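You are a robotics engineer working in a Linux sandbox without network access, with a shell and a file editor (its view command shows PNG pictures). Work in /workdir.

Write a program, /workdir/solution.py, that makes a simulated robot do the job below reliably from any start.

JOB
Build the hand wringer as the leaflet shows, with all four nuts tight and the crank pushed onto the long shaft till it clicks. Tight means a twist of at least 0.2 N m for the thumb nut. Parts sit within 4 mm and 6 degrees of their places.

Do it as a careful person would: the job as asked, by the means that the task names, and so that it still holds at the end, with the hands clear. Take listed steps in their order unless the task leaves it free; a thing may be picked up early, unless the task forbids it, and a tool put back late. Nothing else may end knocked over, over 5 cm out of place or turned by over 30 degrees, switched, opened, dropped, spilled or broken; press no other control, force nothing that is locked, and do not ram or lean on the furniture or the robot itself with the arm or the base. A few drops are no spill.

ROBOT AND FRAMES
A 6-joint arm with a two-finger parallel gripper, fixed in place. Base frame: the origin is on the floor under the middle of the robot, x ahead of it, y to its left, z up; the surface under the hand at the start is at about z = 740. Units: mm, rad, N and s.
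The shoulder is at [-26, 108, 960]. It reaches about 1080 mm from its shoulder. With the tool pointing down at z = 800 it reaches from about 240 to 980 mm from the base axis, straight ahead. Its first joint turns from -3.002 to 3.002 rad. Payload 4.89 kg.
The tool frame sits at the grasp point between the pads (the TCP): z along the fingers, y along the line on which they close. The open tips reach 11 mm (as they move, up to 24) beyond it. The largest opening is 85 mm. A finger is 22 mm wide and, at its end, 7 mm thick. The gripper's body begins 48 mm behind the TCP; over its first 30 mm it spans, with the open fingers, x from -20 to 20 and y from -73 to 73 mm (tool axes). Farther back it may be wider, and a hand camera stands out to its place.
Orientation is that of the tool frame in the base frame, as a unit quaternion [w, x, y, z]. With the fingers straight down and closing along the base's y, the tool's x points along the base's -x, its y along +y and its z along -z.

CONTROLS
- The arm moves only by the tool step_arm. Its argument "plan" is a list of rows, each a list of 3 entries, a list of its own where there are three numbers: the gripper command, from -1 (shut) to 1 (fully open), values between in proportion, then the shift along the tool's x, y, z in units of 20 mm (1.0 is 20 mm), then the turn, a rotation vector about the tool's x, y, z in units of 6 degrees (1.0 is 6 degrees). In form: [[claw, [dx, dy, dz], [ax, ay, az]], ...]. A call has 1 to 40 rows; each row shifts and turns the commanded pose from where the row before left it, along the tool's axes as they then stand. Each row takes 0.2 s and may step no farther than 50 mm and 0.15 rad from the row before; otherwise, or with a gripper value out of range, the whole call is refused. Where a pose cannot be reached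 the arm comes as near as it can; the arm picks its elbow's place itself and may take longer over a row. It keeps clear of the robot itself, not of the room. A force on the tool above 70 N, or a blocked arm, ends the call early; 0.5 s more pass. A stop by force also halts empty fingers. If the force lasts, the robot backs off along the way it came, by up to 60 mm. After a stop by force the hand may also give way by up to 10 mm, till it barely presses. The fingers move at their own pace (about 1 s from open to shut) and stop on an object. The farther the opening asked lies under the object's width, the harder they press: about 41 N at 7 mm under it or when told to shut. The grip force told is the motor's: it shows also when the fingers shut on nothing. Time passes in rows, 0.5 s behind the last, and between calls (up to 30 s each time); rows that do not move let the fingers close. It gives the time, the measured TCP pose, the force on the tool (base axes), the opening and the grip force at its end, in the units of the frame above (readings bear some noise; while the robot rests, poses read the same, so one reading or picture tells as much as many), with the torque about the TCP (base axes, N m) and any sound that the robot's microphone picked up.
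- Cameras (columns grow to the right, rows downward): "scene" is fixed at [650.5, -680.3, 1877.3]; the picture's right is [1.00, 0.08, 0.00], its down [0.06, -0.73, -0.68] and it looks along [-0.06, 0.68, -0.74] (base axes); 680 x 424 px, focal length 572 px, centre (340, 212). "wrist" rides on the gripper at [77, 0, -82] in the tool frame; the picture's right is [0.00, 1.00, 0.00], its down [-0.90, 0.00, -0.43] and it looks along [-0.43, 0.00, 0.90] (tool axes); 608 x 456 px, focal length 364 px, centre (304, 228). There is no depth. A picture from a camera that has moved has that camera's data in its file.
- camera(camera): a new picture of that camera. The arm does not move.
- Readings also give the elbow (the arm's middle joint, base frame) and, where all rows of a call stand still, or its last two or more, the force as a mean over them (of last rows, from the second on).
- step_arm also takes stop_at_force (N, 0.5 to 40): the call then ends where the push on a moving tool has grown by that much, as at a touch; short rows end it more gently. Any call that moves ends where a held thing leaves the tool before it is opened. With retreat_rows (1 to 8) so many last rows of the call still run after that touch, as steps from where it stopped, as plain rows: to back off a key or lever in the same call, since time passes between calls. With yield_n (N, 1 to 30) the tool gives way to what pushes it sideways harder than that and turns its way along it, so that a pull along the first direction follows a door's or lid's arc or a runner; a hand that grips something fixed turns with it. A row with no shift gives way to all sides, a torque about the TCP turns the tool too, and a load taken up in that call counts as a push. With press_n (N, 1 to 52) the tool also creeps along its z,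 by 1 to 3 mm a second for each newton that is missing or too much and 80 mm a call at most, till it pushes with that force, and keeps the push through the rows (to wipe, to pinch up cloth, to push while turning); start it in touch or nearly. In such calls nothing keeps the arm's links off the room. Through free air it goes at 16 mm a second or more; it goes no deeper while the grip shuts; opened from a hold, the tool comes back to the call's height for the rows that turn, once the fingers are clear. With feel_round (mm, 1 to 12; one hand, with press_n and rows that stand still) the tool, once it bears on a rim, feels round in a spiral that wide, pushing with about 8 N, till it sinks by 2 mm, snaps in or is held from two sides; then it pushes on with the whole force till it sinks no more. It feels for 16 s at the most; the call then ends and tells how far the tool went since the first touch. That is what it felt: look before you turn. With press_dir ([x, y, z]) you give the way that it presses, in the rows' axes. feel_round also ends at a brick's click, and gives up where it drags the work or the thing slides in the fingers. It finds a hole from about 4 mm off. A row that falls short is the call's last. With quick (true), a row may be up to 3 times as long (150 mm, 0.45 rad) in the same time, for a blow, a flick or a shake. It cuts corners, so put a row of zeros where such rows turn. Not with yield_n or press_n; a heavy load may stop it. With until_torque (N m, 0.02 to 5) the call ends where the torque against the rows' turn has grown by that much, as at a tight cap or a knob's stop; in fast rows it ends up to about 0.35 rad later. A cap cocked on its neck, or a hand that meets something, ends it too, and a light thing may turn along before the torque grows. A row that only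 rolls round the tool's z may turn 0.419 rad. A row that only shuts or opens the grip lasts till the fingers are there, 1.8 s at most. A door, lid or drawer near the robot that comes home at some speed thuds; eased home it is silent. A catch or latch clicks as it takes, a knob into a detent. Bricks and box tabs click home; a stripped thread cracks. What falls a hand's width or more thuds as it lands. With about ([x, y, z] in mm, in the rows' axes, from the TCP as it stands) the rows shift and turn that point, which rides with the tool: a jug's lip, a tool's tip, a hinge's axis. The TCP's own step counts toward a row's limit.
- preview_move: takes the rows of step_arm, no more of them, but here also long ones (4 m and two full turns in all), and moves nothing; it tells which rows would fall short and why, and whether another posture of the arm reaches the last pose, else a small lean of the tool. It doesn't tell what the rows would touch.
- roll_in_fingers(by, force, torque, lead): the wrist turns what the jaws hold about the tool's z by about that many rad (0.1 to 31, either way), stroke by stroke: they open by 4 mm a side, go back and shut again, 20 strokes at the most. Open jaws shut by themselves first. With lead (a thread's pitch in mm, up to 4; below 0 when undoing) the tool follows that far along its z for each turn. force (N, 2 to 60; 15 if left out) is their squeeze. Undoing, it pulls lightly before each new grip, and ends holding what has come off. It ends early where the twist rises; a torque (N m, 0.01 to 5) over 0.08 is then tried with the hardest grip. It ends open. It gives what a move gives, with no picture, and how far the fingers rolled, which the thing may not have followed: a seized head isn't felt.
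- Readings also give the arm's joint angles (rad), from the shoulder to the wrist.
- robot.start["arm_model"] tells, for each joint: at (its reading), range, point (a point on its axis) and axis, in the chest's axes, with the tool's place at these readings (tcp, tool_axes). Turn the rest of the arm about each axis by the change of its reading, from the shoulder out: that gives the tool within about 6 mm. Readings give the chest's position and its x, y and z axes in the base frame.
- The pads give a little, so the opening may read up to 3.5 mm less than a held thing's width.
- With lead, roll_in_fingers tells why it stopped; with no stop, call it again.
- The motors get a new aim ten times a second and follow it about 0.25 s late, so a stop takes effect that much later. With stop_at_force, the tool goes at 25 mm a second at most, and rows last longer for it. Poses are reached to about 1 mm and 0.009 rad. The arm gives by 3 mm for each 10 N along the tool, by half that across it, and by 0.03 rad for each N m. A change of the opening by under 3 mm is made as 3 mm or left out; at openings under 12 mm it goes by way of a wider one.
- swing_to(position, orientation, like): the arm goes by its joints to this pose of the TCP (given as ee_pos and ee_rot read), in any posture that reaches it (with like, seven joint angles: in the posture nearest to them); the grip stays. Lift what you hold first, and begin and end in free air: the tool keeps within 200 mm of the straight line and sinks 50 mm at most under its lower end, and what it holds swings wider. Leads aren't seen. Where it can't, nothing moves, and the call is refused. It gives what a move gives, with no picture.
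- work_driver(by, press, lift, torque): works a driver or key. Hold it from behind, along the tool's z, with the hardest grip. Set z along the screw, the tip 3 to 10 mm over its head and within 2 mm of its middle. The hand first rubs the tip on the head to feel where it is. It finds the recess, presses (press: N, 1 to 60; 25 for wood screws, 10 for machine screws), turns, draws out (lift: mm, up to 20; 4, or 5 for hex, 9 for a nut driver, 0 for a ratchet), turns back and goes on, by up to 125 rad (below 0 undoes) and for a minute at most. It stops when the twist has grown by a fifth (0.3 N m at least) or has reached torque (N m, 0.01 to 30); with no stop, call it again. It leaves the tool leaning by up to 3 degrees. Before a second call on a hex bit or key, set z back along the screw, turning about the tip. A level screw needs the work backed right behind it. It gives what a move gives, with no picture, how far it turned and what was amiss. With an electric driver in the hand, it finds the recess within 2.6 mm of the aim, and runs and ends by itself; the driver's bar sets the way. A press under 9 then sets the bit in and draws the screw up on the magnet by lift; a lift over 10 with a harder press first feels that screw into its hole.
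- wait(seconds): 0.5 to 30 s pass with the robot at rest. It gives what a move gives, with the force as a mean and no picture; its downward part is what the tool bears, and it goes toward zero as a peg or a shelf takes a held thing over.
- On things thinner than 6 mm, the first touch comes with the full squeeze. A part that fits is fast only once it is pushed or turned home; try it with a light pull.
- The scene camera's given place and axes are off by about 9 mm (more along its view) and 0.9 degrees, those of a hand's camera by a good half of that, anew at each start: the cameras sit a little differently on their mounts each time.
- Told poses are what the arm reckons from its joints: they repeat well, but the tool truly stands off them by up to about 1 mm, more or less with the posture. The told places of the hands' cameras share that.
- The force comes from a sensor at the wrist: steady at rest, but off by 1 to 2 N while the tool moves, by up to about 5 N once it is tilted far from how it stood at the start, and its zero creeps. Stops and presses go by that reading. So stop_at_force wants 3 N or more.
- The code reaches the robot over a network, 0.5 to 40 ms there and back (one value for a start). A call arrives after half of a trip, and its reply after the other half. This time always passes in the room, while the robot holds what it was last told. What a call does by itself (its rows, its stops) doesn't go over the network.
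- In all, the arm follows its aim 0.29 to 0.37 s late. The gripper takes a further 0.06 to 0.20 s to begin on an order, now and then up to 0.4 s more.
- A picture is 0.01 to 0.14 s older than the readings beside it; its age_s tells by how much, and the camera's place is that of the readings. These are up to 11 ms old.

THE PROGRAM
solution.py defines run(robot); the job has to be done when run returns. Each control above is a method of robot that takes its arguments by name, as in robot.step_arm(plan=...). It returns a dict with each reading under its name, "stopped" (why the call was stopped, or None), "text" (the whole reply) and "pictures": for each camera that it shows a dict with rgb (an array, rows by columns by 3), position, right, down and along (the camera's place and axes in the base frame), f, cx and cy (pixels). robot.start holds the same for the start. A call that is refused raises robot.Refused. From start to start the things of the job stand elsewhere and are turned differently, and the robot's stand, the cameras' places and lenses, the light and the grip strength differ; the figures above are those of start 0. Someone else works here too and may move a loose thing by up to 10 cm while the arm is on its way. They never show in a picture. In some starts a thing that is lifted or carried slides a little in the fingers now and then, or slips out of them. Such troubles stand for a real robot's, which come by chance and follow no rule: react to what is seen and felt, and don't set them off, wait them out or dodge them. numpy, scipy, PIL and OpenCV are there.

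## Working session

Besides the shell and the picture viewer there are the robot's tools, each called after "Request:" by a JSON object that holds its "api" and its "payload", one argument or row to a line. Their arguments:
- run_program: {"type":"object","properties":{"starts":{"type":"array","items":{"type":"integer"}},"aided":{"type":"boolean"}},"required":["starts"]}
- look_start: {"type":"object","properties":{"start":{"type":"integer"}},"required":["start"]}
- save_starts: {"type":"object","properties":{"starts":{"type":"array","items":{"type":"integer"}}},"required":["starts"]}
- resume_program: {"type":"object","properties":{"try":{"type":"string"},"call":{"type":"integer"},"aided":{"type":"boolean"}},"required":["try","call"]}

Start 0 reads:
clock: 0.0
ee_pos: [371.8, 419.4, 1172.9]
ee_rot: [0.0, 0.0, 1.0, 0.001]
contact_force: [0.0, 0.0, 0.0]
torque: [0.0, 0.0, 0.0]
grip_width: 85.3
finger_force: 0.1
joint angles: [0.672, 0.033, 0.0, 1.461, 1.494, 1.569, 0.67]
elbow: [67.0, 14.0, 1384.9]
chest position: [-0.1, 0.0, 960.0]
chest axes: [[1.0, 0.0002, 0.0], [-0.0002, 1.0, 0.0], [0.0, 0.0, 1.0]]
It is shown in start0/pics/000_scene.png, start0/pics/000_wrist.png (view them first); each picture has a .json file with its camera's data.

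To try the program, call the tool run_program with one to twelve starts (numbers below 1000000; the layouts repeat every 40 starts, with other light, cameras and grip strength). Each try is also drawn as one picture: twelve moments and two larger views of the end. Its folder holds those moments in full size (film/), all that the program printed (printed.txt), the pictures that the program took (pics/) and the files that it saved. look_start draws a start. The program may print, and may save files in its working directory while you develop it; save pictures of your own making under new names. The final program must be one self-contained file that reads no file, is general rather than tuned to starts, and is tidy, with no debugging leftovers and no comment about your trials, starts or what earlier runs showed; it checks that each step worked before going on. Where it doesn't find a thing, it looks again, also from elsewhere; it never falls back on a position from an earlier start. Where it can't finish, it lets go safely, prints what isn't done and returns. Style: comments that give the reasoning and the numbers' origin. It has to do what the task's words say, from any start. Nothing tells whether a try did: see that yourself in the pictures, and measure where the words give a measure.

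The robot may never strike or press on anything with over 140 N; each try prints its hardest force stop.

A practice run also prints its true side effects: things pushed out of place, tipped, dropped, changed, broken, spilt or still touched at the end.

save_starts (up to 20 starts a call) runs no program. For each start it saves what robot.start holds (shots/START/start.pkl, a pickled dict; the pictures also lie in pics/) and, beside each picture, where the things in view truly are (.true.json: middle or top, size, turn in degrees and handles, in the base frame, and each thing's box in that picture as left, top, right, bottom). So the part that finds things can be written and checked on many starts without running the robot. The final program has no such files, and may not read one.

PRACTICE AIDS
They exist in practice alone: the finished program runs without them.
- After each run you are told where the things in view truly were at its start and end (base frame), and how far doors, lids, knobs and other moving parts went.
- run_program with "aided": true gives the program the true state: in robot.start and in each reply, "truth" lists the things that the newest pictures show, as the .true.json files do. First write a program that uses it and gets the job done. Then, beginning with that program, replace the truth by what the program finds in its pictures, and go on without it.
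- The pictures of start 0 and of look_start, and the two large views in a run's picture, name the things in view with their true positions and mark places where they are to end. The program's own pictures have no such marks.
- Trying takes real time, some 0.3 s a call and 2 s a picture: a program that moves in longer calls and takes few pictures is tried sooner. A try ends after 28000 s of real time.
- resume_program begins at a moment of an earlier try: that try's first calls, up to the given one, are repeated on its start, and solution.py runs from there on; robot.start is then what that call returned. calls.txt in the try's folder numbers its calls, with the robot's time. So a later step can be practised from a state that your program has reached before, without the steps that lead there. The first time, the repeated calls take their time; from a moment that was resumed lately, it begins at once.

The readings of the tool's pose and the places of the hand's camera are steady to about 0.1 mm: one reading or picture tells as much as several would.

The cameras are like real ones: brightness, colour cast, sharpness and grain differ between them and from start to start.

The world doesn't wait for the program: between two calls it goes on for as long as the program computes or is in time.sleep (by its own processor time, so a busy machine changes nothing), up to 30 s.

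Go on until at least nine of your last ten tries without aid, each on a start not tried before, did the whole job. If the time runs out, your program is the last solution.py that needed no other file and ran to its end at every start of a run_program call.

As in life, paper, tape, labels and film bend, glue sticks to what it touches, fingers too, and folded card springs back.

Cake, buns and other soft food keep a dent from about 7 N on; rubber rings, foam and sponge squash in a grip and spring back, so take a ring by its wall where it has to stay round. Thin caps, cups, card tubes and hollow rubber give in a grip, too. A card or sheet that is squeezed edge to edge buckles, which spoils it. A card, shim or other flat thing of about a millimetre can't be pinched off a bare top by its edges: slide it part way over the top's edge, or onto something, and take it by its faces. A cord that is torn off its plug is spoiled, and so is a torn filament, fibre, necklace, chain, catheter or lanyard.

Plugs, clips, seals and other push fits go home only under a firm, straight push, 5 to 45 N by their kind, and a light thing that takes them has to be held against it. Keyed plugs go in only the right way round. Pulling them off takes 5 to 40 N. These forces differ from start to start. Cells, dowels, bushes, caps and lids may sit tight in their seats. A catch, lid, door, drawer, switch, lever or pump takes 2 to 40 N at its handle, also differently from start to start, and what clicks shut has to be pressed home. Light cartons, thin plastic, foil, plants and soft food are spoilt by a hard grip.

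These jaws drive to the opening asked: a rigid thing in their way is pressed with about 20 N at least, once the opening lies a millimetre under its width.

```bash
cd /workdir; ls -laR . | head -50; cat start0/pics/*.json; nproc; free -g; python3 -c "import cv2, scipy, numpy; print(cv2.__version__, scipy.__version__, numpy.__version__)"
```

```text
.:
total 16
drwxr-xr-x  4 agent agent 4096 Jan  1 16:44 .
drwxr-xr-x 22 root  root  4096 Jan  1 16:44 ..
drwxr-xr-x  2 agent agent 4096 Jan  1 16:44 pics
drwxr-xr-x  3 agent agent 4096 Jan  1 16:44 start0

./pics:
total 8
drwxr-xr-x 2 agent agent 4096 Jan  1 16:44 .
drwxr-xr-x 4 agent agent 4096 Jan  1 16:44 ..

./start0:
total 12
drwxr-xr-x 3 agent agent 4096 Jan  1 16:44 .
drwxr-xr-x 4 agent agent 4096 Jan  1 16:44 ..
drwxr-xr-x 2 agent agent 4096 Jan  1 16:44 pics

./start0/pics:
total 924
drwxr-xr-x 2 agent agent   4096 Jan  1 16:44 .
drwxr-xr-x 3 agent agent   4096 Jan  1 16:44 ..
-rw-r--r-- 1 agent agent    194 Jan  1  1970 000_scene.json
-rw-r--r-- 1 agent agent 477270 Jan  1  1970 000_scene.png
-rw-r--r-- 1 agent agent    192 Jan  1  1970 000_wrist.json
-rw-r--r-- 1 agent agent 449999 Jan  1  1970 000_wrist.png
{"position": [650.5, -680.3, 1877.3], "right": [0.9966, 0.0829, 0.0], "down": [0.0609, -0.733, -0.6775], "along": [-0.0561, 0.6751, -0.7356], "f": 572.0, "cx": 340.0, "cy": 212.0, "age_s": 0.06}{"position": [294.9, 419.0, 1254.0], "right": [-0.0006, 1.0, 0.0019], "down": [0.9022, -0.0004, 0.4313], "along": [0.4313, 0.002, -0.9022], "f": 364.0, "cx": 304.0, "cy": 228.0, "age_s": 0.03}2
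               total        used        free      shared  buff/cache   available
Mem:               3           0           3           0           0           3
Swap:              0           0           0
4.12.0 1.16.1 2.3.5
```

View /workdir/start0/pics/000_scene.png

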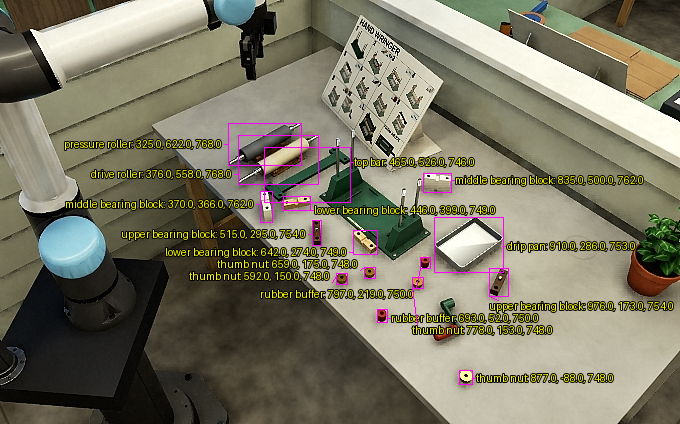

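View /workdir/start0/pics/000_wrist.png

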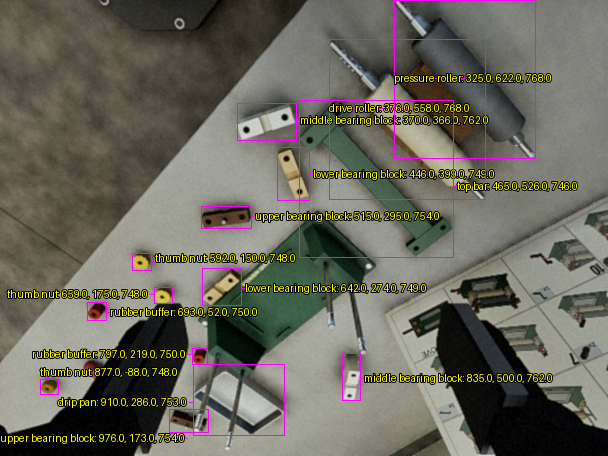

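Request:
{"api": "save_starts", "payload": {
  "starts": [0,1,2,3,4,5,6,7,8,9,10,11,12,13,14,15,16,17,18,19]
}}

```text
shots/0: start.pkl, pics/000_scene.true.json, pics/000_wrist.true.json
shots/1: start.pkl, pics/000_scene.true.json, pics/000_wrist.true.json
shots/2: start.pkl, pics/000_scene.true.json, pics/000_wrist.true.json
shots/3: start.pkl, pics/000_scene.true.json, pics/000_wrist.true.json
shots/4: start.pkl, pics/000_scene.true.json, pics/000_wrist.true.json
shots/5: start.pkl, pics/000_scene.true.json, pics/000_wrist.true.json
shots/6: start.pkl, pics/000_scene.true.json, pics/000_wrist.true.json
shots/7: start.pkl, pics/000_scene.true.json, pics/000_wrist.true.json
shots/8: start.pkl, pics/000_scene.true.json, pics/000_wrist.true.json
shots/9: start.pkl, pics/000_scene.true.json, pics/000_wrist.true.json
shots/10: start.pkl, pics/000_scene.true.json, pics/000_wrist.true.json
shots/11: start.pkl, pics/000_scene.true.json, pics/000_wrist.true.json
shots/12: start.pkl, pics/000_scene.true.json, pics/000_wrist.true.json
shots/13: start.pkl, pics/000_scene.true.json, pics/000_wrist.true.json
shots/14: start.pkl, pics/000_scene.true.json, pics/000_wrist.true.json
shots/15: start.pkl, pics/000_scene.true.json, pics/000_wrist.true.json
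shots/16: start.pkl, pics/000_scene.true.json, pics/000_wrist.true.json
shots/17: start.pkl, pics/000_scene.true.json, pics/000_wrist.true.json
shots/18: start.pkl, pics/000_scene.true.json, pics/000_wrist.true.json
shots/19: start.pkl, pics/000_scene.true.json, pics/000_wrist.true.json
```

Request:
{"api": "look_start", "payload": {
  "start": 1
}}

```text
clock: 0.0
ee_pos: [380.6, -411.7, 1136.8]
ee_rot: [0.001, 0.0, 1.0, -0.001]
contact_force: [0.0, 0.0, 0.0]
torque: [0.0, 0.0, 0.0]
grip_width: 85.3
finger_force: 0.0
joint angles: [-1.169, 0.028, 0.0, 1.559, 1.588, 1.571, -1.168]
elbow: [71.0, -8.3, 1385.1]
chest position: [0.3, 0.2, 960.0]
chest axes: [[1.0, 0.0, 0.0], [0.0, 1.0, 0.0], [0.0, 0.0, 1.0]]
pictures: runs/002_start1/pics/000_scene.png, runs/002_start1/pics/000_wrist.png
```

```bash
cd /workdir; cat shots/0/pics/000_scene.true.json; echo; cat shots/0/pics/000_wrist.true.json; ls shots/0/pics; python3 -c "
import pickle
d=pickle.load(open('shots/0/start.pkl','rb'))
for k,v in d.items():
    if k!='pictures': print(k,v)
print({k:{a:(b if a!='rgb' else b.shape) for a,b in v.items()} for k,v in d['pictures'].items()})
"
```

```text
{"time_s": 0.0, "things": [{"name": "lower bearing block", "centre": [642.0, 274.0, 749.0], "size": [20.0, 72.0, 18.0], "yaw": -137.0, "tilt": 0, "foot_top_z": [740.0, 758.0], "box": [353, 230, 377, 254]}, {"name": "middle bearing block", "centre": [370.0, 366.0, 762.0], "size": [20.0, 72.0, 44.0], "yaw": -163.0, "tilt": 0, "foot_top_z": [740.0, 784.0], "box": [260, 191, 272, 222]}, {"name": "upper bearing block", "centre": [515.0, 295.0, 754.0], "size": [20.0, 72.0, 29.0], "yaw": -171.0, "tilt": 0, "foot_top_z": [740.0, 769.0], "box": [312, 220, 321, 245]}, {"name": "rubber buffer", "centre": [797.0, 219.0, 750.0], "size": [22.0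, 22.0, 20.0], "yaw": 57.0, "tilt": 0, "foot_top_z": [740.0, 760.0], "box": [420, 257, 430, 268]}, {"name": "lower bearing block", "centre": [446.0, 399.0, 749.0], "size": [20.0, 72.0, 18.0], "yaw": 110.0, "tilt": 0, "foot_top_z": [740.0, 758.0], "box": [283, 196, 310, 210]}, {"name": "middle bearing block", "centre": [835.0, 500.0, 762.0], "size": [20.0, 72.0, 44.0], "yaw": 85.0, "tilt": 0, "foot_top_z": [740.0, 784.0], "box": [423, 173, 451, 192]}, {"name": "upper bearing block", "centre": [976.0, 173.0, 754.0], "size": [20.0, 72.0, 29.0], "yaw": 155.0, "tilt": 0, "foot_top_z": [740.0, 769.0], "box": [489, 268, 508, 296]}, {"name": "rubber buffer", "centre": [693.0, 52.0, 750.0], "size": [22.0, 22.0, 20.0], "yaw": -89.0, "tilt": 0, "foot_top_z": [740.0, 760.0], "box": [377, 309, 387, 322]}, {"name": "drive roller", "centre": [376.0, 558.0, 768.0], "size": [44.0, 44.0, 297.0], "yaw": -42.0, "tilt": 90, "foot_top_z": [744.0, 791.0], "box": [238, 135, 318, 184]}, {"name": "pressure roller", "centre": [325.0, 622.0, 768.0], "size": [44.0, 44.0, 270.0], "yaw": -42.0, "tilt": 90, "foot_top_z": [744.0, 791.0], "box": [228, 123, 301, 165]}, {"name": "top bar", "centre": [465.0, 526.0, 746.0], "size": [264.0, 72.0, 12.0], "yaw": 45.0, "tilt": 0, "foot_top_z": [740.0, 752.0], "box": [264, 147, 350, 202]}, {"name": "drip pan", "centre": [910.0, 286.0, 753.0], "size": [160.0, 100.0, 26.0], "yaw": 43.0, "tilt": 0, "foot_top_z": [740.0, 766.0], "box": [434, 217, 503, 272]}, {"name": "thumb nut", "centre": [778.0, 153.0, 748.0], "size": [26.0, 26.0, 16.0], "yaw": -9.0, "tilt": 0, "foot_top_z": [740.0, 756.0], "box": [412, 277, 423, 288]}, {"name": "thumb nut", "centre": [659.0, 175.0, 748.0], "size": [26.0, 26.0, 16.0], "yaw": -141.0, "tilt": 0, "foot_top_z": [740.0, 756.0], "box": [364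, 267, 375, 278]}, {"name": "thumb nut", "centre": [592.0, 150.0, 748.0], "size": [26.0, 26.0, 16.0], "yaw": -155.0, "tilt": 0, "foot_top_z": [740.0, 756.0], "box": [336, 273, 347, 284]}, {"name": "thumb nut", "centre": [877.0, -88.0, 748.0], "size": [26.0, 26.0, 16.0], "yaw": -89.0, "tilt": 0, "foot_top_z": [740.0, 756.0], "box": [459, 370, 472, 384]}]}
{"time_s": 0.0, "things": [{"name": "lower bearing block", "centre": [642.0, 274.0, 749.0], "size": [20.0, 72.0, 18.0], "yaw": -137.0, "tilt": 0, "foot_top_z": [740.0, 758.0], "box": [202, 268, 241, 305]}, {"name": "middle bearing block", "centre": [370.0, 366.0, 762.0], "size": [20.0, 72.0, 44.0], "yaw": -163.0, "tilt": 0, "foot_top_z": [740.0, 784.0], "box": [237, 103, 296, 140]}, {"name": "upper bearing block", "centre": [515.0, 295.0, 754.0], "size": [20.0, 72.0, 29.0], "yaw": -171.0, "tilt": 0, "foot_top_z": [740.0, 769.0], "box": [201, 206, 251, 228]}, {"name": "rubber buffer", "centre": [797.0, 219.0, 750.0], "size": [22.0, 22.0, 20.0], "yaw": 57.0, "tilt": 0, "foot_top_z": [740.0, 760.0], "box": [192, 348, 207, 364]}, {"name": "lower bearing block", "centre": [446.0, 399.0, 749.0], "size": [20.0, 72.0, 18.0], "yaw": 110.0, "tilt": 0, "foot_top_z": [740.0, 758.0], "box": [277, 147, 309, 200]}, {"name": "middle bearing block", "centre": [835.0, 500.0, 762.0], "size": [20.0, 72.0, 44.0], "yaw": 85.0, "tilt": 0, "foot_top_z": [740.0, 784.0], "box": [342, 353, 360, 400]}, {"name": "upper bearing block", "centre": [976.0, 173.0, 754.0], "size": [20.0, 72.0, 29.0], "yaw": 155.0, "tilt": 0, "foot_top_z": [740.0, 769.0], "box": [169, 409, 208, 432]}, {"name": "rubber buffer", "centre": [693.0, 52.0, 750.0], "size": [22.0, 22.0, 20.0], "yaw": -89.0, "tilt": 0, "foot_top_z": [740.0, 760.0], "box": [87, 302, 106, 320]}, {"name":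 "drive roller", "centre": [376.0, 558.0, 768.0], "size": [44.0, 44.0, 297.0], "yaw": -42.0, "tilt": 90, "foot_top_z": [744.0, 791.0], "box": [329, 39, 485, 199]}, {"name": "pressure roller", "centre": [325.0, 622.0, 768.0], "size": [44.0, 44.0, 270.0], "yaw": -42.0, "tilt": 90, "foot_top_z": [744.0, 791.0], "box": [394, 0, 535, 158]}, {"name": "top bar", "centre": [465.0, 526.0, 746.0], "size": [264.0, 72.0, 12.0], "yaw": 45.0, "tilt": 0, "foot_top_z": [740.0, 752.0], "box": [299, 100, 453, 257]}, {"name": "drip pan", "centre": [910.0, 286.0, 753.0], "size": [160.0, 100.0, 26.0], "yaw": 43.0, "tilt": 0, "foot_top_z": [740.0, 766.0], "box": [193, 364, 284, 435]}, {"name": "thumb nut", "centre": [778.0, 153.0, 748.0], "size": [26.0, 26.0, 16.0], "yaw": -9.0, "tilt": 0, "foot_top_z": [740.0, 756.0]}, {"name": "thumb nut", "centre": [659.0, 175.0, 748.0], "size": [26.0, 26.0, 16.0], "yaw": -141.0, "tilt": 0, "foot_top_z": [740.0, 756.0], "box": [154, 287, 172, 303]}, {"name": "thumb nut", "centre": [592.0, 150.0, 748.0], "size": [26.0, 26.0, 16.0], "yaw": -155.0, "tilt": 0, "foot_top_z": [740.0, 756.0], "box": [132, 253, 151, 270]}, {"name": "thumb nut", "centre": [877.0, -88.0, 748.0], "size": [26.0, 26.0, 16.0], "yaw": -89.0, "tilt": 0, "foot_top_z": [740.0, 756.0], "box": [40, 379, 58, 394]}]}000_scene.json
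000_scene.png
000_scene.true.json
000_wrist.json
000_wrist.png
000_wrist.true.json
stopped None
text clock: 0.0
ee_pos: [371.8, 419.4, 1172.9]
ee_rot: [0.0, 0.0, 1.0, 0.001]
contact_force: [0.0, 0.0, 0.0]
torque: [0.0, 0.0, 0.0]
grip_width: 85.3
finger_force: 0.1
joint angles: [0.672, 0.033, 0.0, 1.461, 1.494, 1.569, 0.67]
elbow: [67.0, 14.0, 1384.9]
chest position: [-0.1, 0.0, 960.0]
chest axes: [[1.0, 0.0002, 0.0], [-0.0002, 1.0, 0.0], [0.0, 0.0, 1.0]]
clock 0.0
ee_pos [371.8, 419.4, 1172.9]
ee_rot [0.0, 0.0, 1.0, 0.001]
contact_force [0.0, 0.0, 0.0]
torque [0.0, 0.0, 0.0]
grip_width 85.3
finger_force 0.1
joint angles [0.672, 0.033, 0.0, 1.461, 1.494, 1.569, 0.67]
elbow [67.0, 14.0, 1384.9]
chest position [-0.1, 0.0, 960.0]
chest axes [[1.0, 0.0002, 0.0], [-0.0002, 1.0, 0.0], [0.0, 0.0, 1.0]]
arm_model {'at': [0.67125, 0.03299, 0.0, 1.46102, 1.49435, 1.5694, 0.67073], 'range': [[-2.96706, 2.96706], [-1.65806, 1.95477], [0.0, 0.0], [0.03491, 2.86234], [-1.15192, 4.76475], [-2.96706, 2.96706], [-3.05433, 3.05433]], 'point': [[60.0, 0.0, 0.0], [-25.8, 108.1, 0.0], [-25.8, 108.1, 0.0], [66.6, 14.2, 424.8], [372.7, 257.3, 454.9], [293.7, 356.7, 454.9], [371.9, 419.1, 354.9]], 'axis': [[0.0, 0.0, 1.0], [-0.622, 0.783, 0.0], [0.0, 0.0, 0.0], [-0.622, 0.783, 0.0], [0.622, -0.783, 0.0], [-0.783, -0.622, -0.0004], [-0.0005, 0.0013, -1.0]], 'slides': [False, False, False, False, False, False, False], 'tcp': [371.9, 419.2, 212.9], 'tool_axes': [[-1.0, -0.0006, 0.0005], [-0.0006, 1.0, 0.0013], [-0.0005, 0.0013, -1.0]]}
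{'scene': {'position': array([ 650.5, -680.3, 1877.3]), 'right': array([0.9966, 0.0829, 0.    ]), 'down': array([ 0.0609, -0.733 , -0.6775]), 'along': array([-0.0561,  0.6751, -0.7356]), 'f': 572.0, 'cx': 340.0, 'cy': 212.0, 'age_s': 0.06, 'rgb': (424, 680, 3)}, 'wrist': {'position': array([ 294.9,  419. , 1254. ]), 'right': array([-6.0e-04,  1.0e+00,  1.9e-03]), 'down': array([ 9.022e-01, -4.000e-04,  4.313e-01]), 'along': array([ 0.4313,  0.002 , -0.9022]), 'f': 364.0, 'cx': 304.0, 'cy': 228.0, 'age_s': 0.03, 'rgb': (456, 608, 3)}}
```

View /workdir/runs/002_start1/pics/000_scene.png

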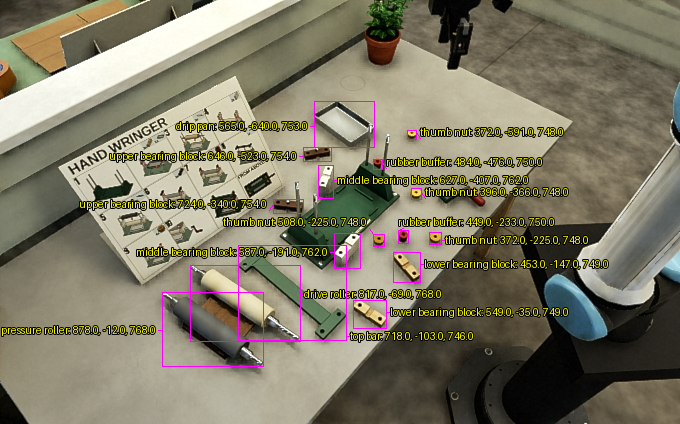

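View /workdir/runs/002_start1/pics/000_wrist.png

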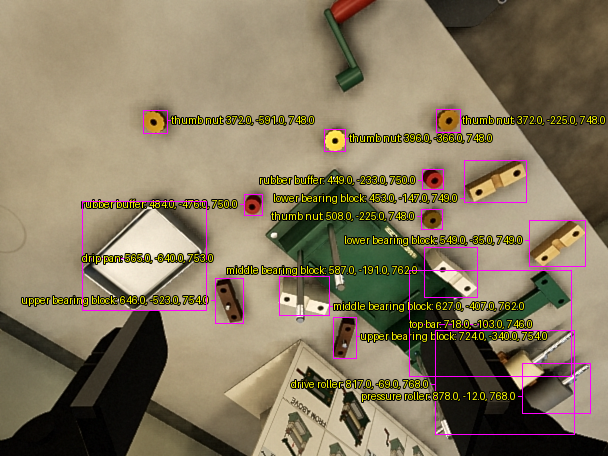

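Request:
{"api": "save_starts", "payload": {
  "starts": [20,21,22,23,24,25,26,27,28,29,30,31,32,33,34,35,36,37,38,39]
}}

```text
shots/20: start.pkl, pics/000_scene.true.json, pics/000_wrist.true.json
shots/21: start.pkl, pics/000_scene.true.json, pics/000_wrist.true.json
shots/22: start.pkl, pics/000_scene.true.json, pics/000_wrist.true.json
shots/23: start.pkl, pics/000_scene.true.json, pics/000_wrist.true.json
shots/24: start.pkl, pics/000_scene.true.json, pics/000_wrist.true.json
shots/25: start.pkl, pics/000_scene.true.json, pics/000_wrist.true.json
shots/26: start.pkl, pics/000_scene.true.json, pics/000_wrist.true.json
shots/27: start.pkl, pics/000_scene.true.json, pics/000_wrist.true.json
shots/28: start.pkl, pics/000_scene.true.json, pics/000_wrist.true.json
shots/29: start.pkl, pics/000_scene.true.json, pics/000_wrist.true.json
shots/30: start.pkl, pics/000_scene.true.json, pics/000_wrist.true.json
shots/31: start.pkl, pics/000_scene.true.json, pics/000_wrist.true.json
shots/32: start.pkl, pics/000_scene.true.json, pics/000_wrist.true.json
shots/33: start.pkl, pics/000_scene.true.json, pics/000_wrist.true.json
shots/34: start.pkl, pics/000_scene.true.json, pics/000_wrist.true.json
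shots/35: start.pkl, pics/000_scene.true.json, pics/000_wrist.true.json
shots/36: start.pkl, pics/000_scene.true.json, pics/000_wrist.true.json
shots/37: start.pkl, pics/000_scene.true.json, pics/000_wrist.true.json
shots/38: start.pkl, pics/000_scene.true.json, pics/000_wrist.true.json
shots/39: start.pkl, pics/000_scene.true.json, pics/000_wrist.true.json
```

```bash
cd /workdir; mkdir -p dev view; cat > dev/montage.py <<'E'
import pickle,sys,numpy as np,cv2
def load(s): return pickle.load(open(f'/workdir/shots/{s}/start.pkl','rb'))
if __name__=='__main__':
    for cam in ['scene','wrist']:
        for g in range(0,20,9):
            ims=[]
            for s in range(g,g+9):
                try: im=load(s)['pictures'][cam]['rgb'].copy()
                except Exception: im=np.zeros_like(ims[0])
                cv2.putText(im,str(s),(5,25),0,0.9,(255,0,0),2); ims.append(im)
            M=np.vstack([np.hstack(ims[i*3:i*3+3]) for i in range(3)])
            cv2.imwrite(f'view/m_{cam}_{g}.png',M[...,::-1])
E
python3 dev/montage.py; ls view
```

```text
m_scene_0.png
m_scene_18.png
m_scene_9.png
m_wrist_0.png
m_wrist_18.png
m_wrist_9.png
```

View /workdir/view/m_scene_0.png

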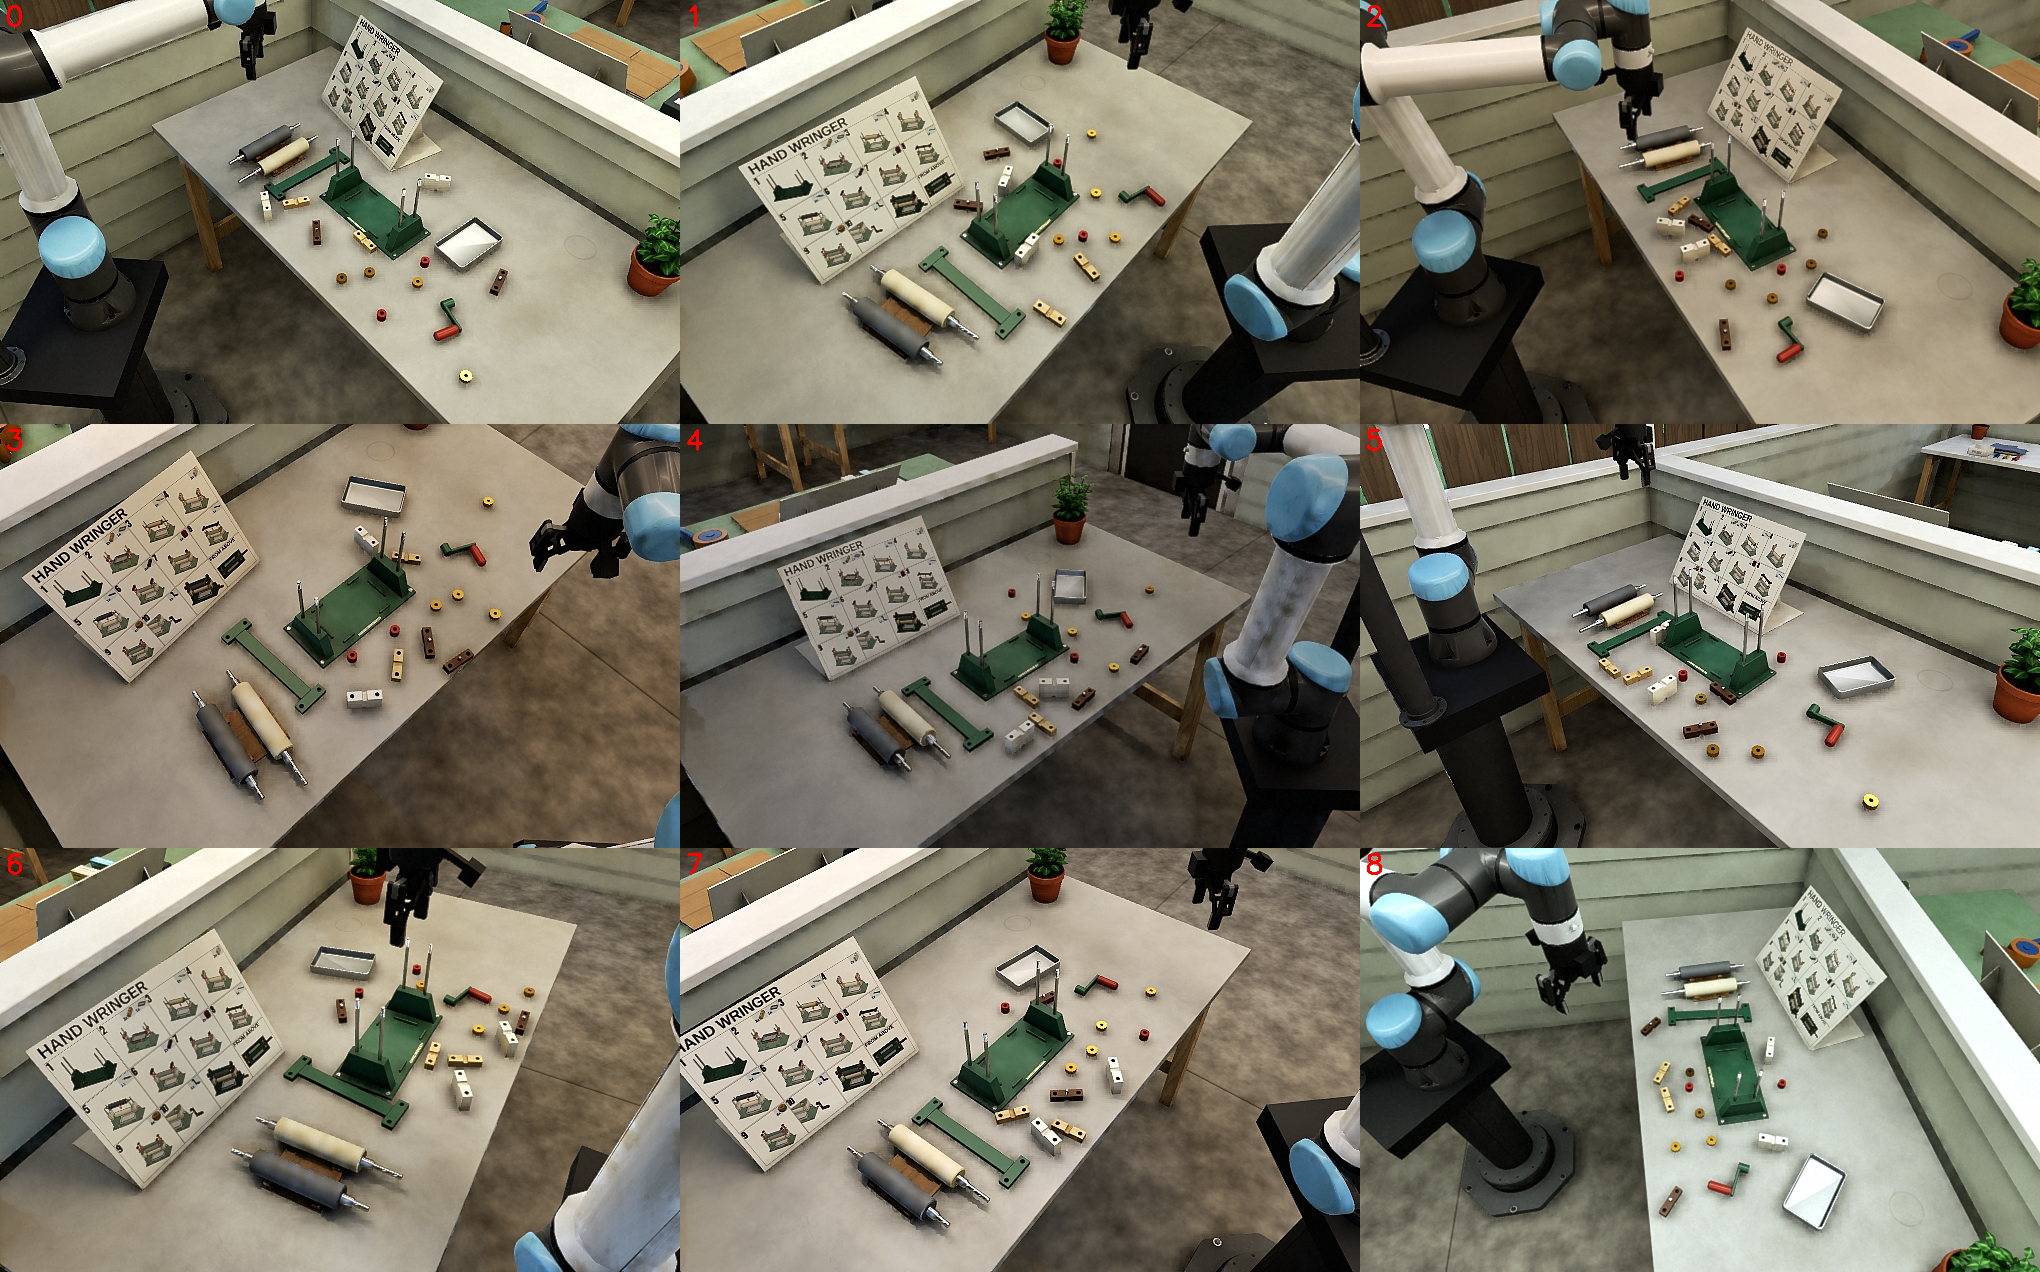

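View /workdir/view/m_wrist_0.png

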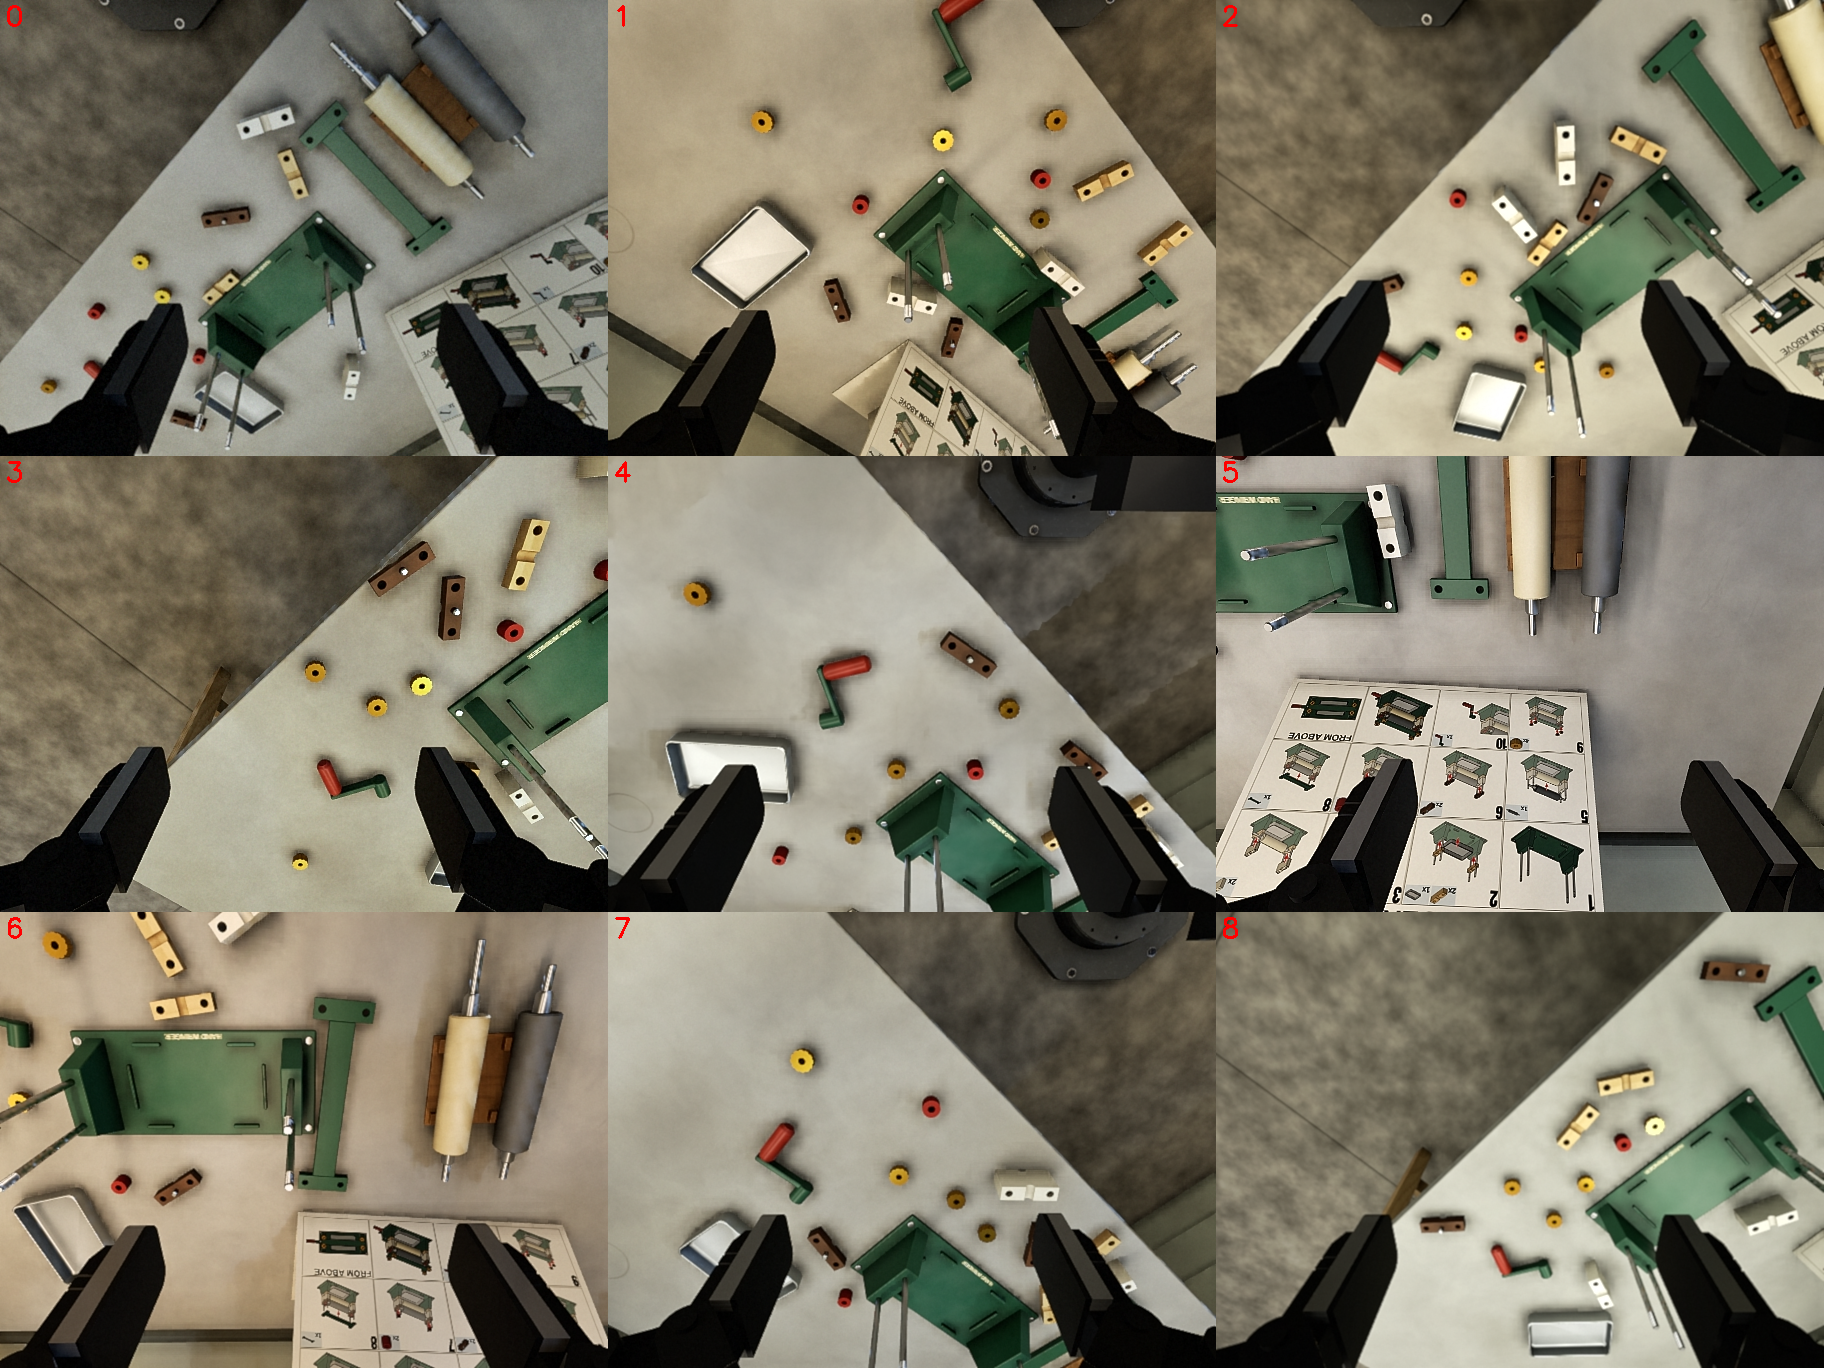

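```bash
cd /workdir; cat > dev/stat.py <<'E'
import pickle,json,numpy as np
for s in range(40):
    d=pickle.load(open(f'shots/{s}/start.pkl','rb'))
    t=json.load(open(f'shots/{s}/pics/000_scene.true.json'))['things']
    names=[x['name'] for x in t]
    r=[np.hypot(*x['centre'][:2]) for x in t]
    dr=[x for x in t if x['name']=='drive roller']
    tb=[x for x in t if x['name']=='top bar']
    print(s,len(t),np.round(d['ee_pos']),np.round(d['ee_rot'],2),d['chest_position'] if 'chest_position' in d else '', 'r',int(min(r)),int(max(r)),'z',min(x['foot_top_z'][0] for x in t),dr[0]['centre'] if dr else None,dr[0]['yaw'] if dr else None, tb[0]['yaw'] if tb else None,np.round(d['pictures']['scene']['position']),d['pictures']['scene']['f'],d['pictures']['wrist']['f'],d['pictures']['wrist']['rgb'].shape[:2], set(names)-{'lower bearing block','middle bearing block','upper bearing block','rubber buffer','drive roller','pressure roller','top bar','drip pan','thumb nut'})
E
python3 dev/stat.py
```

```text
0 16 [ 372.  419. 1173.] [0. 0. 1. 0.]  r 520 991 z 740.0 [376.0, 558.0, 768.0] -42.0 45.0 [ 650. -680. 1877.] 572.0 364.0 (456, 608) set()
1 16 [ 381. -412. 1137.] [ 0.  0.  1. -0.]  r 434 878 z 740.0 [817.0, -69.0, 768.0] -127.0 -45.0 [ 665.  402. 1663.] 469.3 364.0 (456, 608) set()
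2 16 [ 380.  310. 1133.] [0. 0. 1. 0.]  r 531 925 z 740.0 [314.0, 645.0, 768.0] -53.0 45.0 [ 776. -614. 1855.] 582.5 364.0 (456, 608) set()
3 16 [ 552.   95. 1083.] [0. 0. 1. 0.]  r 574 1089 z 740.0 [365.0, 616.0, 768.0] -51.0 49.0 [  31.  445. 1745.] 506.5 364.0 (456, 608) set()
4 16 [ 240. -410. 1096.] [0. 0. 1. 0.]  r 466 950 z 740.0 [882.0, -61.0, 768.0] -135.0 -45.0 [ 610.  861. 1732.] 582.5 364.0 (456, 608) set()
5 16 [ 555.  -78. 1134.] [0. 0. 1. 0.]  r 399 1004 z 740.0 [477.0, -78.0, 768.0] -88.0 -1.0 [ -136. -1051.  1450.] 456.6 364.0 (456, 608) set()
6 16 [ 520. -218. 1132.] [0. 0. 1. 0.]  r 482 1008 z 740.0 [568.0, -23.0, 768.0] -88.0 -5.0 [ 278.  443. 1547.] 512.2 364.0 (456, 608) set()
7 16 [ 268. -502. 1081.] [-0.  0.  1.  0.]  r 570 965 z 740.0 [856.0, -189.0, 768.0] -134.0 -44.0 [ 744.  352. 1687.] 524.5 364.0 (456, 608) set()
8 16 [ 465.  229. 1148.] [0. 0. 1. 0.]  r 623 1087 z 740.0 [449.0, 702.0, 768.0] -43.0 40.0 [ 973.  -92. 1732.] 409.5 364.0 (456, 608) set()
9 16 [ 513.  380. 1098.] [0. 0. 1. 0.]  r 567 1021 z 740.0 [360.0, 674.0, 768.0] -45.0 46.0 [-361. 1123. 1665.] 582.5 364.0 (456, 608) set()
10 16 [ 242.  578. 1100.] [0. 0. 1. 0.]  r 622 1083 z 740.0 [335.0, 725.0, 768.0] -45.0 -141.0 [ 396. -679. 1654.] 582.5 364.0 (456, 608) set()
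11 16 [ 310. -393. 1139.] [0. 0. 1. 0.]  r 452 974 z 740.0 [555.0, 34.0, 768.0] -97.0 0.0 [ -38. -952. 1460.] 487.2 364.0 (456, 608) set()
12 16 [ 242.  478. 1100.] [0. 0. 1. 0.]  r 552 1086 z 740.0 [352.0, 679.0, 768.0] -42.0 40.0 [ 767. -284. 1720.] 442.2 364.0 (456, 608) set()
13 16 [ 384.  475. 1118.] [0. 0. 1. 0.]  r 670 1063 z 740.0 [365.0, 762.0, 768.0] -46.0 47.0 [  37. 1022. 1665.] 459.4 364.0 (456, 608) set()
14 16 [ 384.  206. 1127.] [ 0. -0.  1. -0.]  r 488 962 z 740.0 [277.0, 664.0, 768.0] -44.0 44.0 [-301.  577. 1556.] 494.5 364.0 (456, 608) set()
15 16 [ 380.  219. 1100.] [ 0. -0.  1.  0.]  r 633 1072 z 740.0 [390.0, 785.0, 768.0] -44.0 34.0 [ 479. -374. 1445.] 489.9 364.0 (456, 608) set()
16 16 [ 520.   77. 1136.] [0. 0. 1. 0.]  r 621 1049 z 740.0 [413.0, 655.0, 768.0] -42.0 -139.0 [ 156.  827. 1717.] 450.2 364.0 (456, 608) set()
17 16 [ 344.  298. 1084.] [0. 0. 1. 0.]  r 534 994 z 740.0 [346.0, 743.0, 768.0] -42.0 41.0 [ 614. -241. 1600.] 443.3 364.0 (456, 608) set()
18 16 [ 185.  401. 1131.] [ 0. -0.  1.  0.]  r 648 1069 z 740.0 [421.0, 658.0, 768.0] -45.0 45.0 [ 786. -234. 1740.] 425.4 364.0 (456, 608) set()
19 16 [ 284.  523. 1079.] [ 0. -0.  1. -0.]  r 504 945 z 740.0 [236.0, 704.0, 768.0] -45.0 47.0 [ 879. -233. 1582.] 459.8 364.0 (456, 608) set()
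20 16 [ 285.  489. 1151.] [0. 0. 1. 0.]  r 671 1047 z 740.0 [336.0, 792.0, 768.0] -46.0 40.0 [ 508. -154. 1697.] 501.7 364.0 (456, 608) set()
21 16 [ 535.  176. 1182.] [0. 0. 1. 0.]  r 573 1048 z 740.0 [402.0, 571.0, 768.0] -43.0 44.0 [ 612. -376. 1732.] 494.9 364.0 (456, 608) set()
22 16 [ 544.   88. 1156.] [-0. -0.  1.  0.]  r 572 1061 z 740.0 [441.0, 629.0, 768.0] -44.0 56.0 [ 651. -560. 1443.] 494.4 364.0 (456, 608) set()
23 16 [ 559.   46. 1157.] [ 0.  0.  1. -0.]  r 553 1026 z 740.0 [356.0, 686.0, 768.0] -46.0 47.0 [ 849. -214. 1720.] 412.2 364.0 (456, 608) set()
24 16 [ 487.   44. 1146.] [0. 0. 1. 0.]  r 407 910 z 740.0 [843.0, 33.0, 768.0] -132.0 -43.0 [ -97. -312. 1682.] 454.6 364.0 (456, 608) set()
25 16 [ 584.  112. 1149.] [0. 0. 1. 0.]  r 566 1031 z 740.0 [724.0, 383.0, 768.0] -89.0 0.0 [ 551.  890. 1431.] 441.7 364.0 (456, 608) set()
26 16 [ 523.  161. 1157.] [0. 0. 1. 0.]  r 624 1117 z 740.0 [415.0, 669.0, 768.0] -45.0 39.0 [  10.  718. 1663.] 449.8 364.0 (456, 608) set()
27 16 [ 384.  226. 1118.] [0. 0. 1. 0.]  r 568 953 z 740.0 [306.0, 702.0, 768.0] -39.0 45.0 [ 921. -292. 1496.] 471.8 364.0 (456, 608) set()
28 16 [ 567.   89. 1127.] [0. 0. 1. 0.]  r 475 956 z 740.0 [324.0, 581.0, 768.0] -41.0 40.0 [-420.  632. 1819.] 582.5 364.0 (456, 608) set()
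29 16 [ 543. -138. 1181.] [0. 0. 1. 0.]  r 648 1088 z 740.0 [448.0, 705.0, 768.0] -45.0 37.0 [-217.  646. 1489.] 496.1 364.0 (456, 608) set()
30 16 [ 198.  463. 1153.] [0. 0. 1. 0.]  r 676 1072 z 740.0 [441.0, 693.0, 768.0] -45.0 45.0 [ 518. -268. 1728.] 498.4 364.0 (456, 608) set()
31 16 [ 459.  216. 1093.] [0. 0. 1. 0.]  r 558 980 z 740.0 [348.0, 660.0, 768.0] -44.0 46.0 [1290. -501. 1624.] 582.5 364.0 (456, 608) set()
32 16 [ 466. -264. 1098.] [0. 0. 1. 0.]  r 566 1006 z 740.0 [651.0, 75.0, 768.0] -87.0 0.0 [ 192.  271. 1817.] 542.9 364.0 (456, 608) set()
33 16 [ 492. -185. 1104.] [-0.  0.  1.  0.]  r 539 944 z 740.0 [653.0, 322.0, 768.0] -89.0 -4.0 [  142. -1002.  1677.] 582.5 364.0 (456, 608) set()
34 16 [ 382.  391. 1160.] [0. 0. 1. 0.]  r 546 938 z 740.0 [688.0, 478.0, 768.0] -93.0 -1.0 [  12. -354. 1607.] 581.4 364.0 (456, 608) set()
35 16 [ 566.  -92. 1159.] [0. 0. 1. 0.]  r 546 996 z 740.0 [352.0, 739.0, 768.0] -40.0 44.0 [ -79.  619. 1740.] 477.3 364.0 (456, 608) set()
36 16 [ 468.  428. 1093.] [ 0. -0.  1. -0.]  r 629 1086 z 740.0 [402.0, 720.0, 768.0] -48.0 47.0 [-126.  652. 1587.] 481.9 364.0 (456, 608) set()
37 16 [ 581.  -73. 1123.] [0. 0. 1. 0.]  r 679 1111 z 740.0 [470.0, 663.0, 768.0] -51.0 48.0 [ 913. -396. 1435.] 491.1 364.0 (456, 608) set()
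38 16 [ 595.   96. 1086.] [ 0. -0.  1.  0.]  r 514 940 z 740.0 [326.0, 653.0, 768.0] -52.0 45.0 [-106.  468. 1755.] 558.7 364.0 (456, 608) set()
39 16 [ 524.  170. 1162.] [0. 0. 1. 0.]  r 558 1000 z 740.0 [287.0, 758.0, 768.0] -50.0 42.0 [-322.  846. 1596.] 507.0 364.0 (456, 608) set()
```

```bash
cd /workdir; cat > dev/base.py <<'E'
import numpy as np, cv2, time, pickle
from scipy.spatial.transform import Rotation as Rot
def q2R(q): return Rot.from_quat([q[1],q[2],q[3],q[0]]).as_matrix()
def R2q(R):
    q=Rot.from_matrix(R).as_quat(); return [q[3],q[0],q[1],q[2]]
def Rz(a): return Rot.from_rotvec([0,0,a]).as_matrix()
DOWN=np.array([[-1,0,0],[0,1,0],[0,0,-1.]])
CAMP=np.array([77,0,-82.]); CAMR=np.array([[0,1,0],[-0.902,0,-0.431],[-0.431,0,0.902]]).T
def ray(pic,u,v):
    d=np.array(pic['right'])*(u-pic['cx'])/pic['f']+np.array(pic['down'])*(v-pic['cy'])/pic['f']+np.array(pic['along'])
    return d/np.linalg.norm(d)
def onz(pic,u,v,z):
    d=ray(pic,u,v); p=np.array(pic['position']); return p+d*(z-p[2])/d[2]
class Arm:
    def __init__(s,robot):
        s.r=robot; s.upd(robot.start); s.g=1.0
    def upd(s,o):
        s.o=o; s.p=np.array(o['ee_pos'],float); s.R=q2R(o['ee_rot']); return o
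    def rows(s,p0,R0,p,R,step=45,ast=0.14):
        rv=Rot.from_matrix(R0.T@R).as_rotvec()
        n=max(1,int(np.ceil(max(np.linalg.norm(p-p0)/step,np.linalg.norm(rv)/ast))))
        out=[];Rc=R0.copy()
        for i in range(n):
            out.append([s.g,list(Rc.T@(p-p0)/n/20),list(rv/n/np.radians(6))])
            Rc=Rc@Rot.from_rotvec(rv/n).as_matrix()
        return out
    def go(s,p,R=None,step=45,**kw):
        R=s.R if R is None else R
        rows=s.rows(s.p,s.R,np.array(p,float),R,step)
        for i in range(0,len(rows),40):
            o=s.upd(s.r.step_arm(plan=rows[i:i+40],**kw))
        return o
    def look(s,target,dist,az,el):
        # camera looks at target from direction az (heading of view), el (down angle)
        a=np.array([np.cos(az)*np.cos(el),np.sin(az)*np.cos(el),-np.sin(el)])
        r=np.array([-np.sin(az),np.cos(az),0]); d=np.cross(a,r)
        Rc=np.stack([r,d,a],1); R=Rc@CAMR.T
        u,_,vt=np.linalg.svd(R); R=u@vt
        p=np.array(target)-a*dist-R@CAMP
        return p,R
E
python3 - <<'E'
import sys; sys.path.insert(0,'/workdir/dev')
from base import *
d=pickle.load(open('/workdir/shots/5/start.pkl','rb'))
w=d['pictures']['wrist']
print(onz(w,85,222,740),onz(w,380,236,740))
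s=d['pictures']['scene']
for uv in [(343,72),(446,114),(305,158),(406,208)]:
    print(uv,onz(s,*uv,740),ray(s,*uv))
print(s['position'])
E
```

```text
[ 695.46194251 -393.73315365  740.        ] [717.6460535   32.17799744 740.        ]
(343, 72) [1315.44351919  500.82461942  740.        ] [ 0.64790644  0.69262296 -0.31700266]
(446, 114) [1274.38004713 -120.97426101  740.        ] [ 0.76964032  0.50742181 -0.38752661]
(305, 158) [658.23563584 -24.8410055  740.        ] [ 0.53698911  0.69363942 -0.48011149]
(406, 208) [ 682.60953825 -427.655776    740.        ] [ 0.65484135  0.49849924 -0.56805045]
[ -136.1 -1050.9  1450.2]
```

```bash
cd /workdir; cat dev/base.py > solution.py; cat >> solution.py <<'E'
def run(robot):
    a=Arm(robot)
    a.go([555,-78,1150])
    def shot(t,d,az,el):
        p,R=a.look(t,d,az,np.radians(el))
        o=a.go(p,R)
        print(np.round(p),o['text'], list(o['pictures'].keys()))
        robot.camera(camera='wrist')
    shot([790,-180,900],330,0,50)
    for y in (-60,-180,-300):
        shot([810,y,950],190,0,45)
    for y in (-60,-180,-300):
        shot([760,y,850],200,0,55)
    a.go(a.p+[0,0,100])
E
```

```text
(no output)
```

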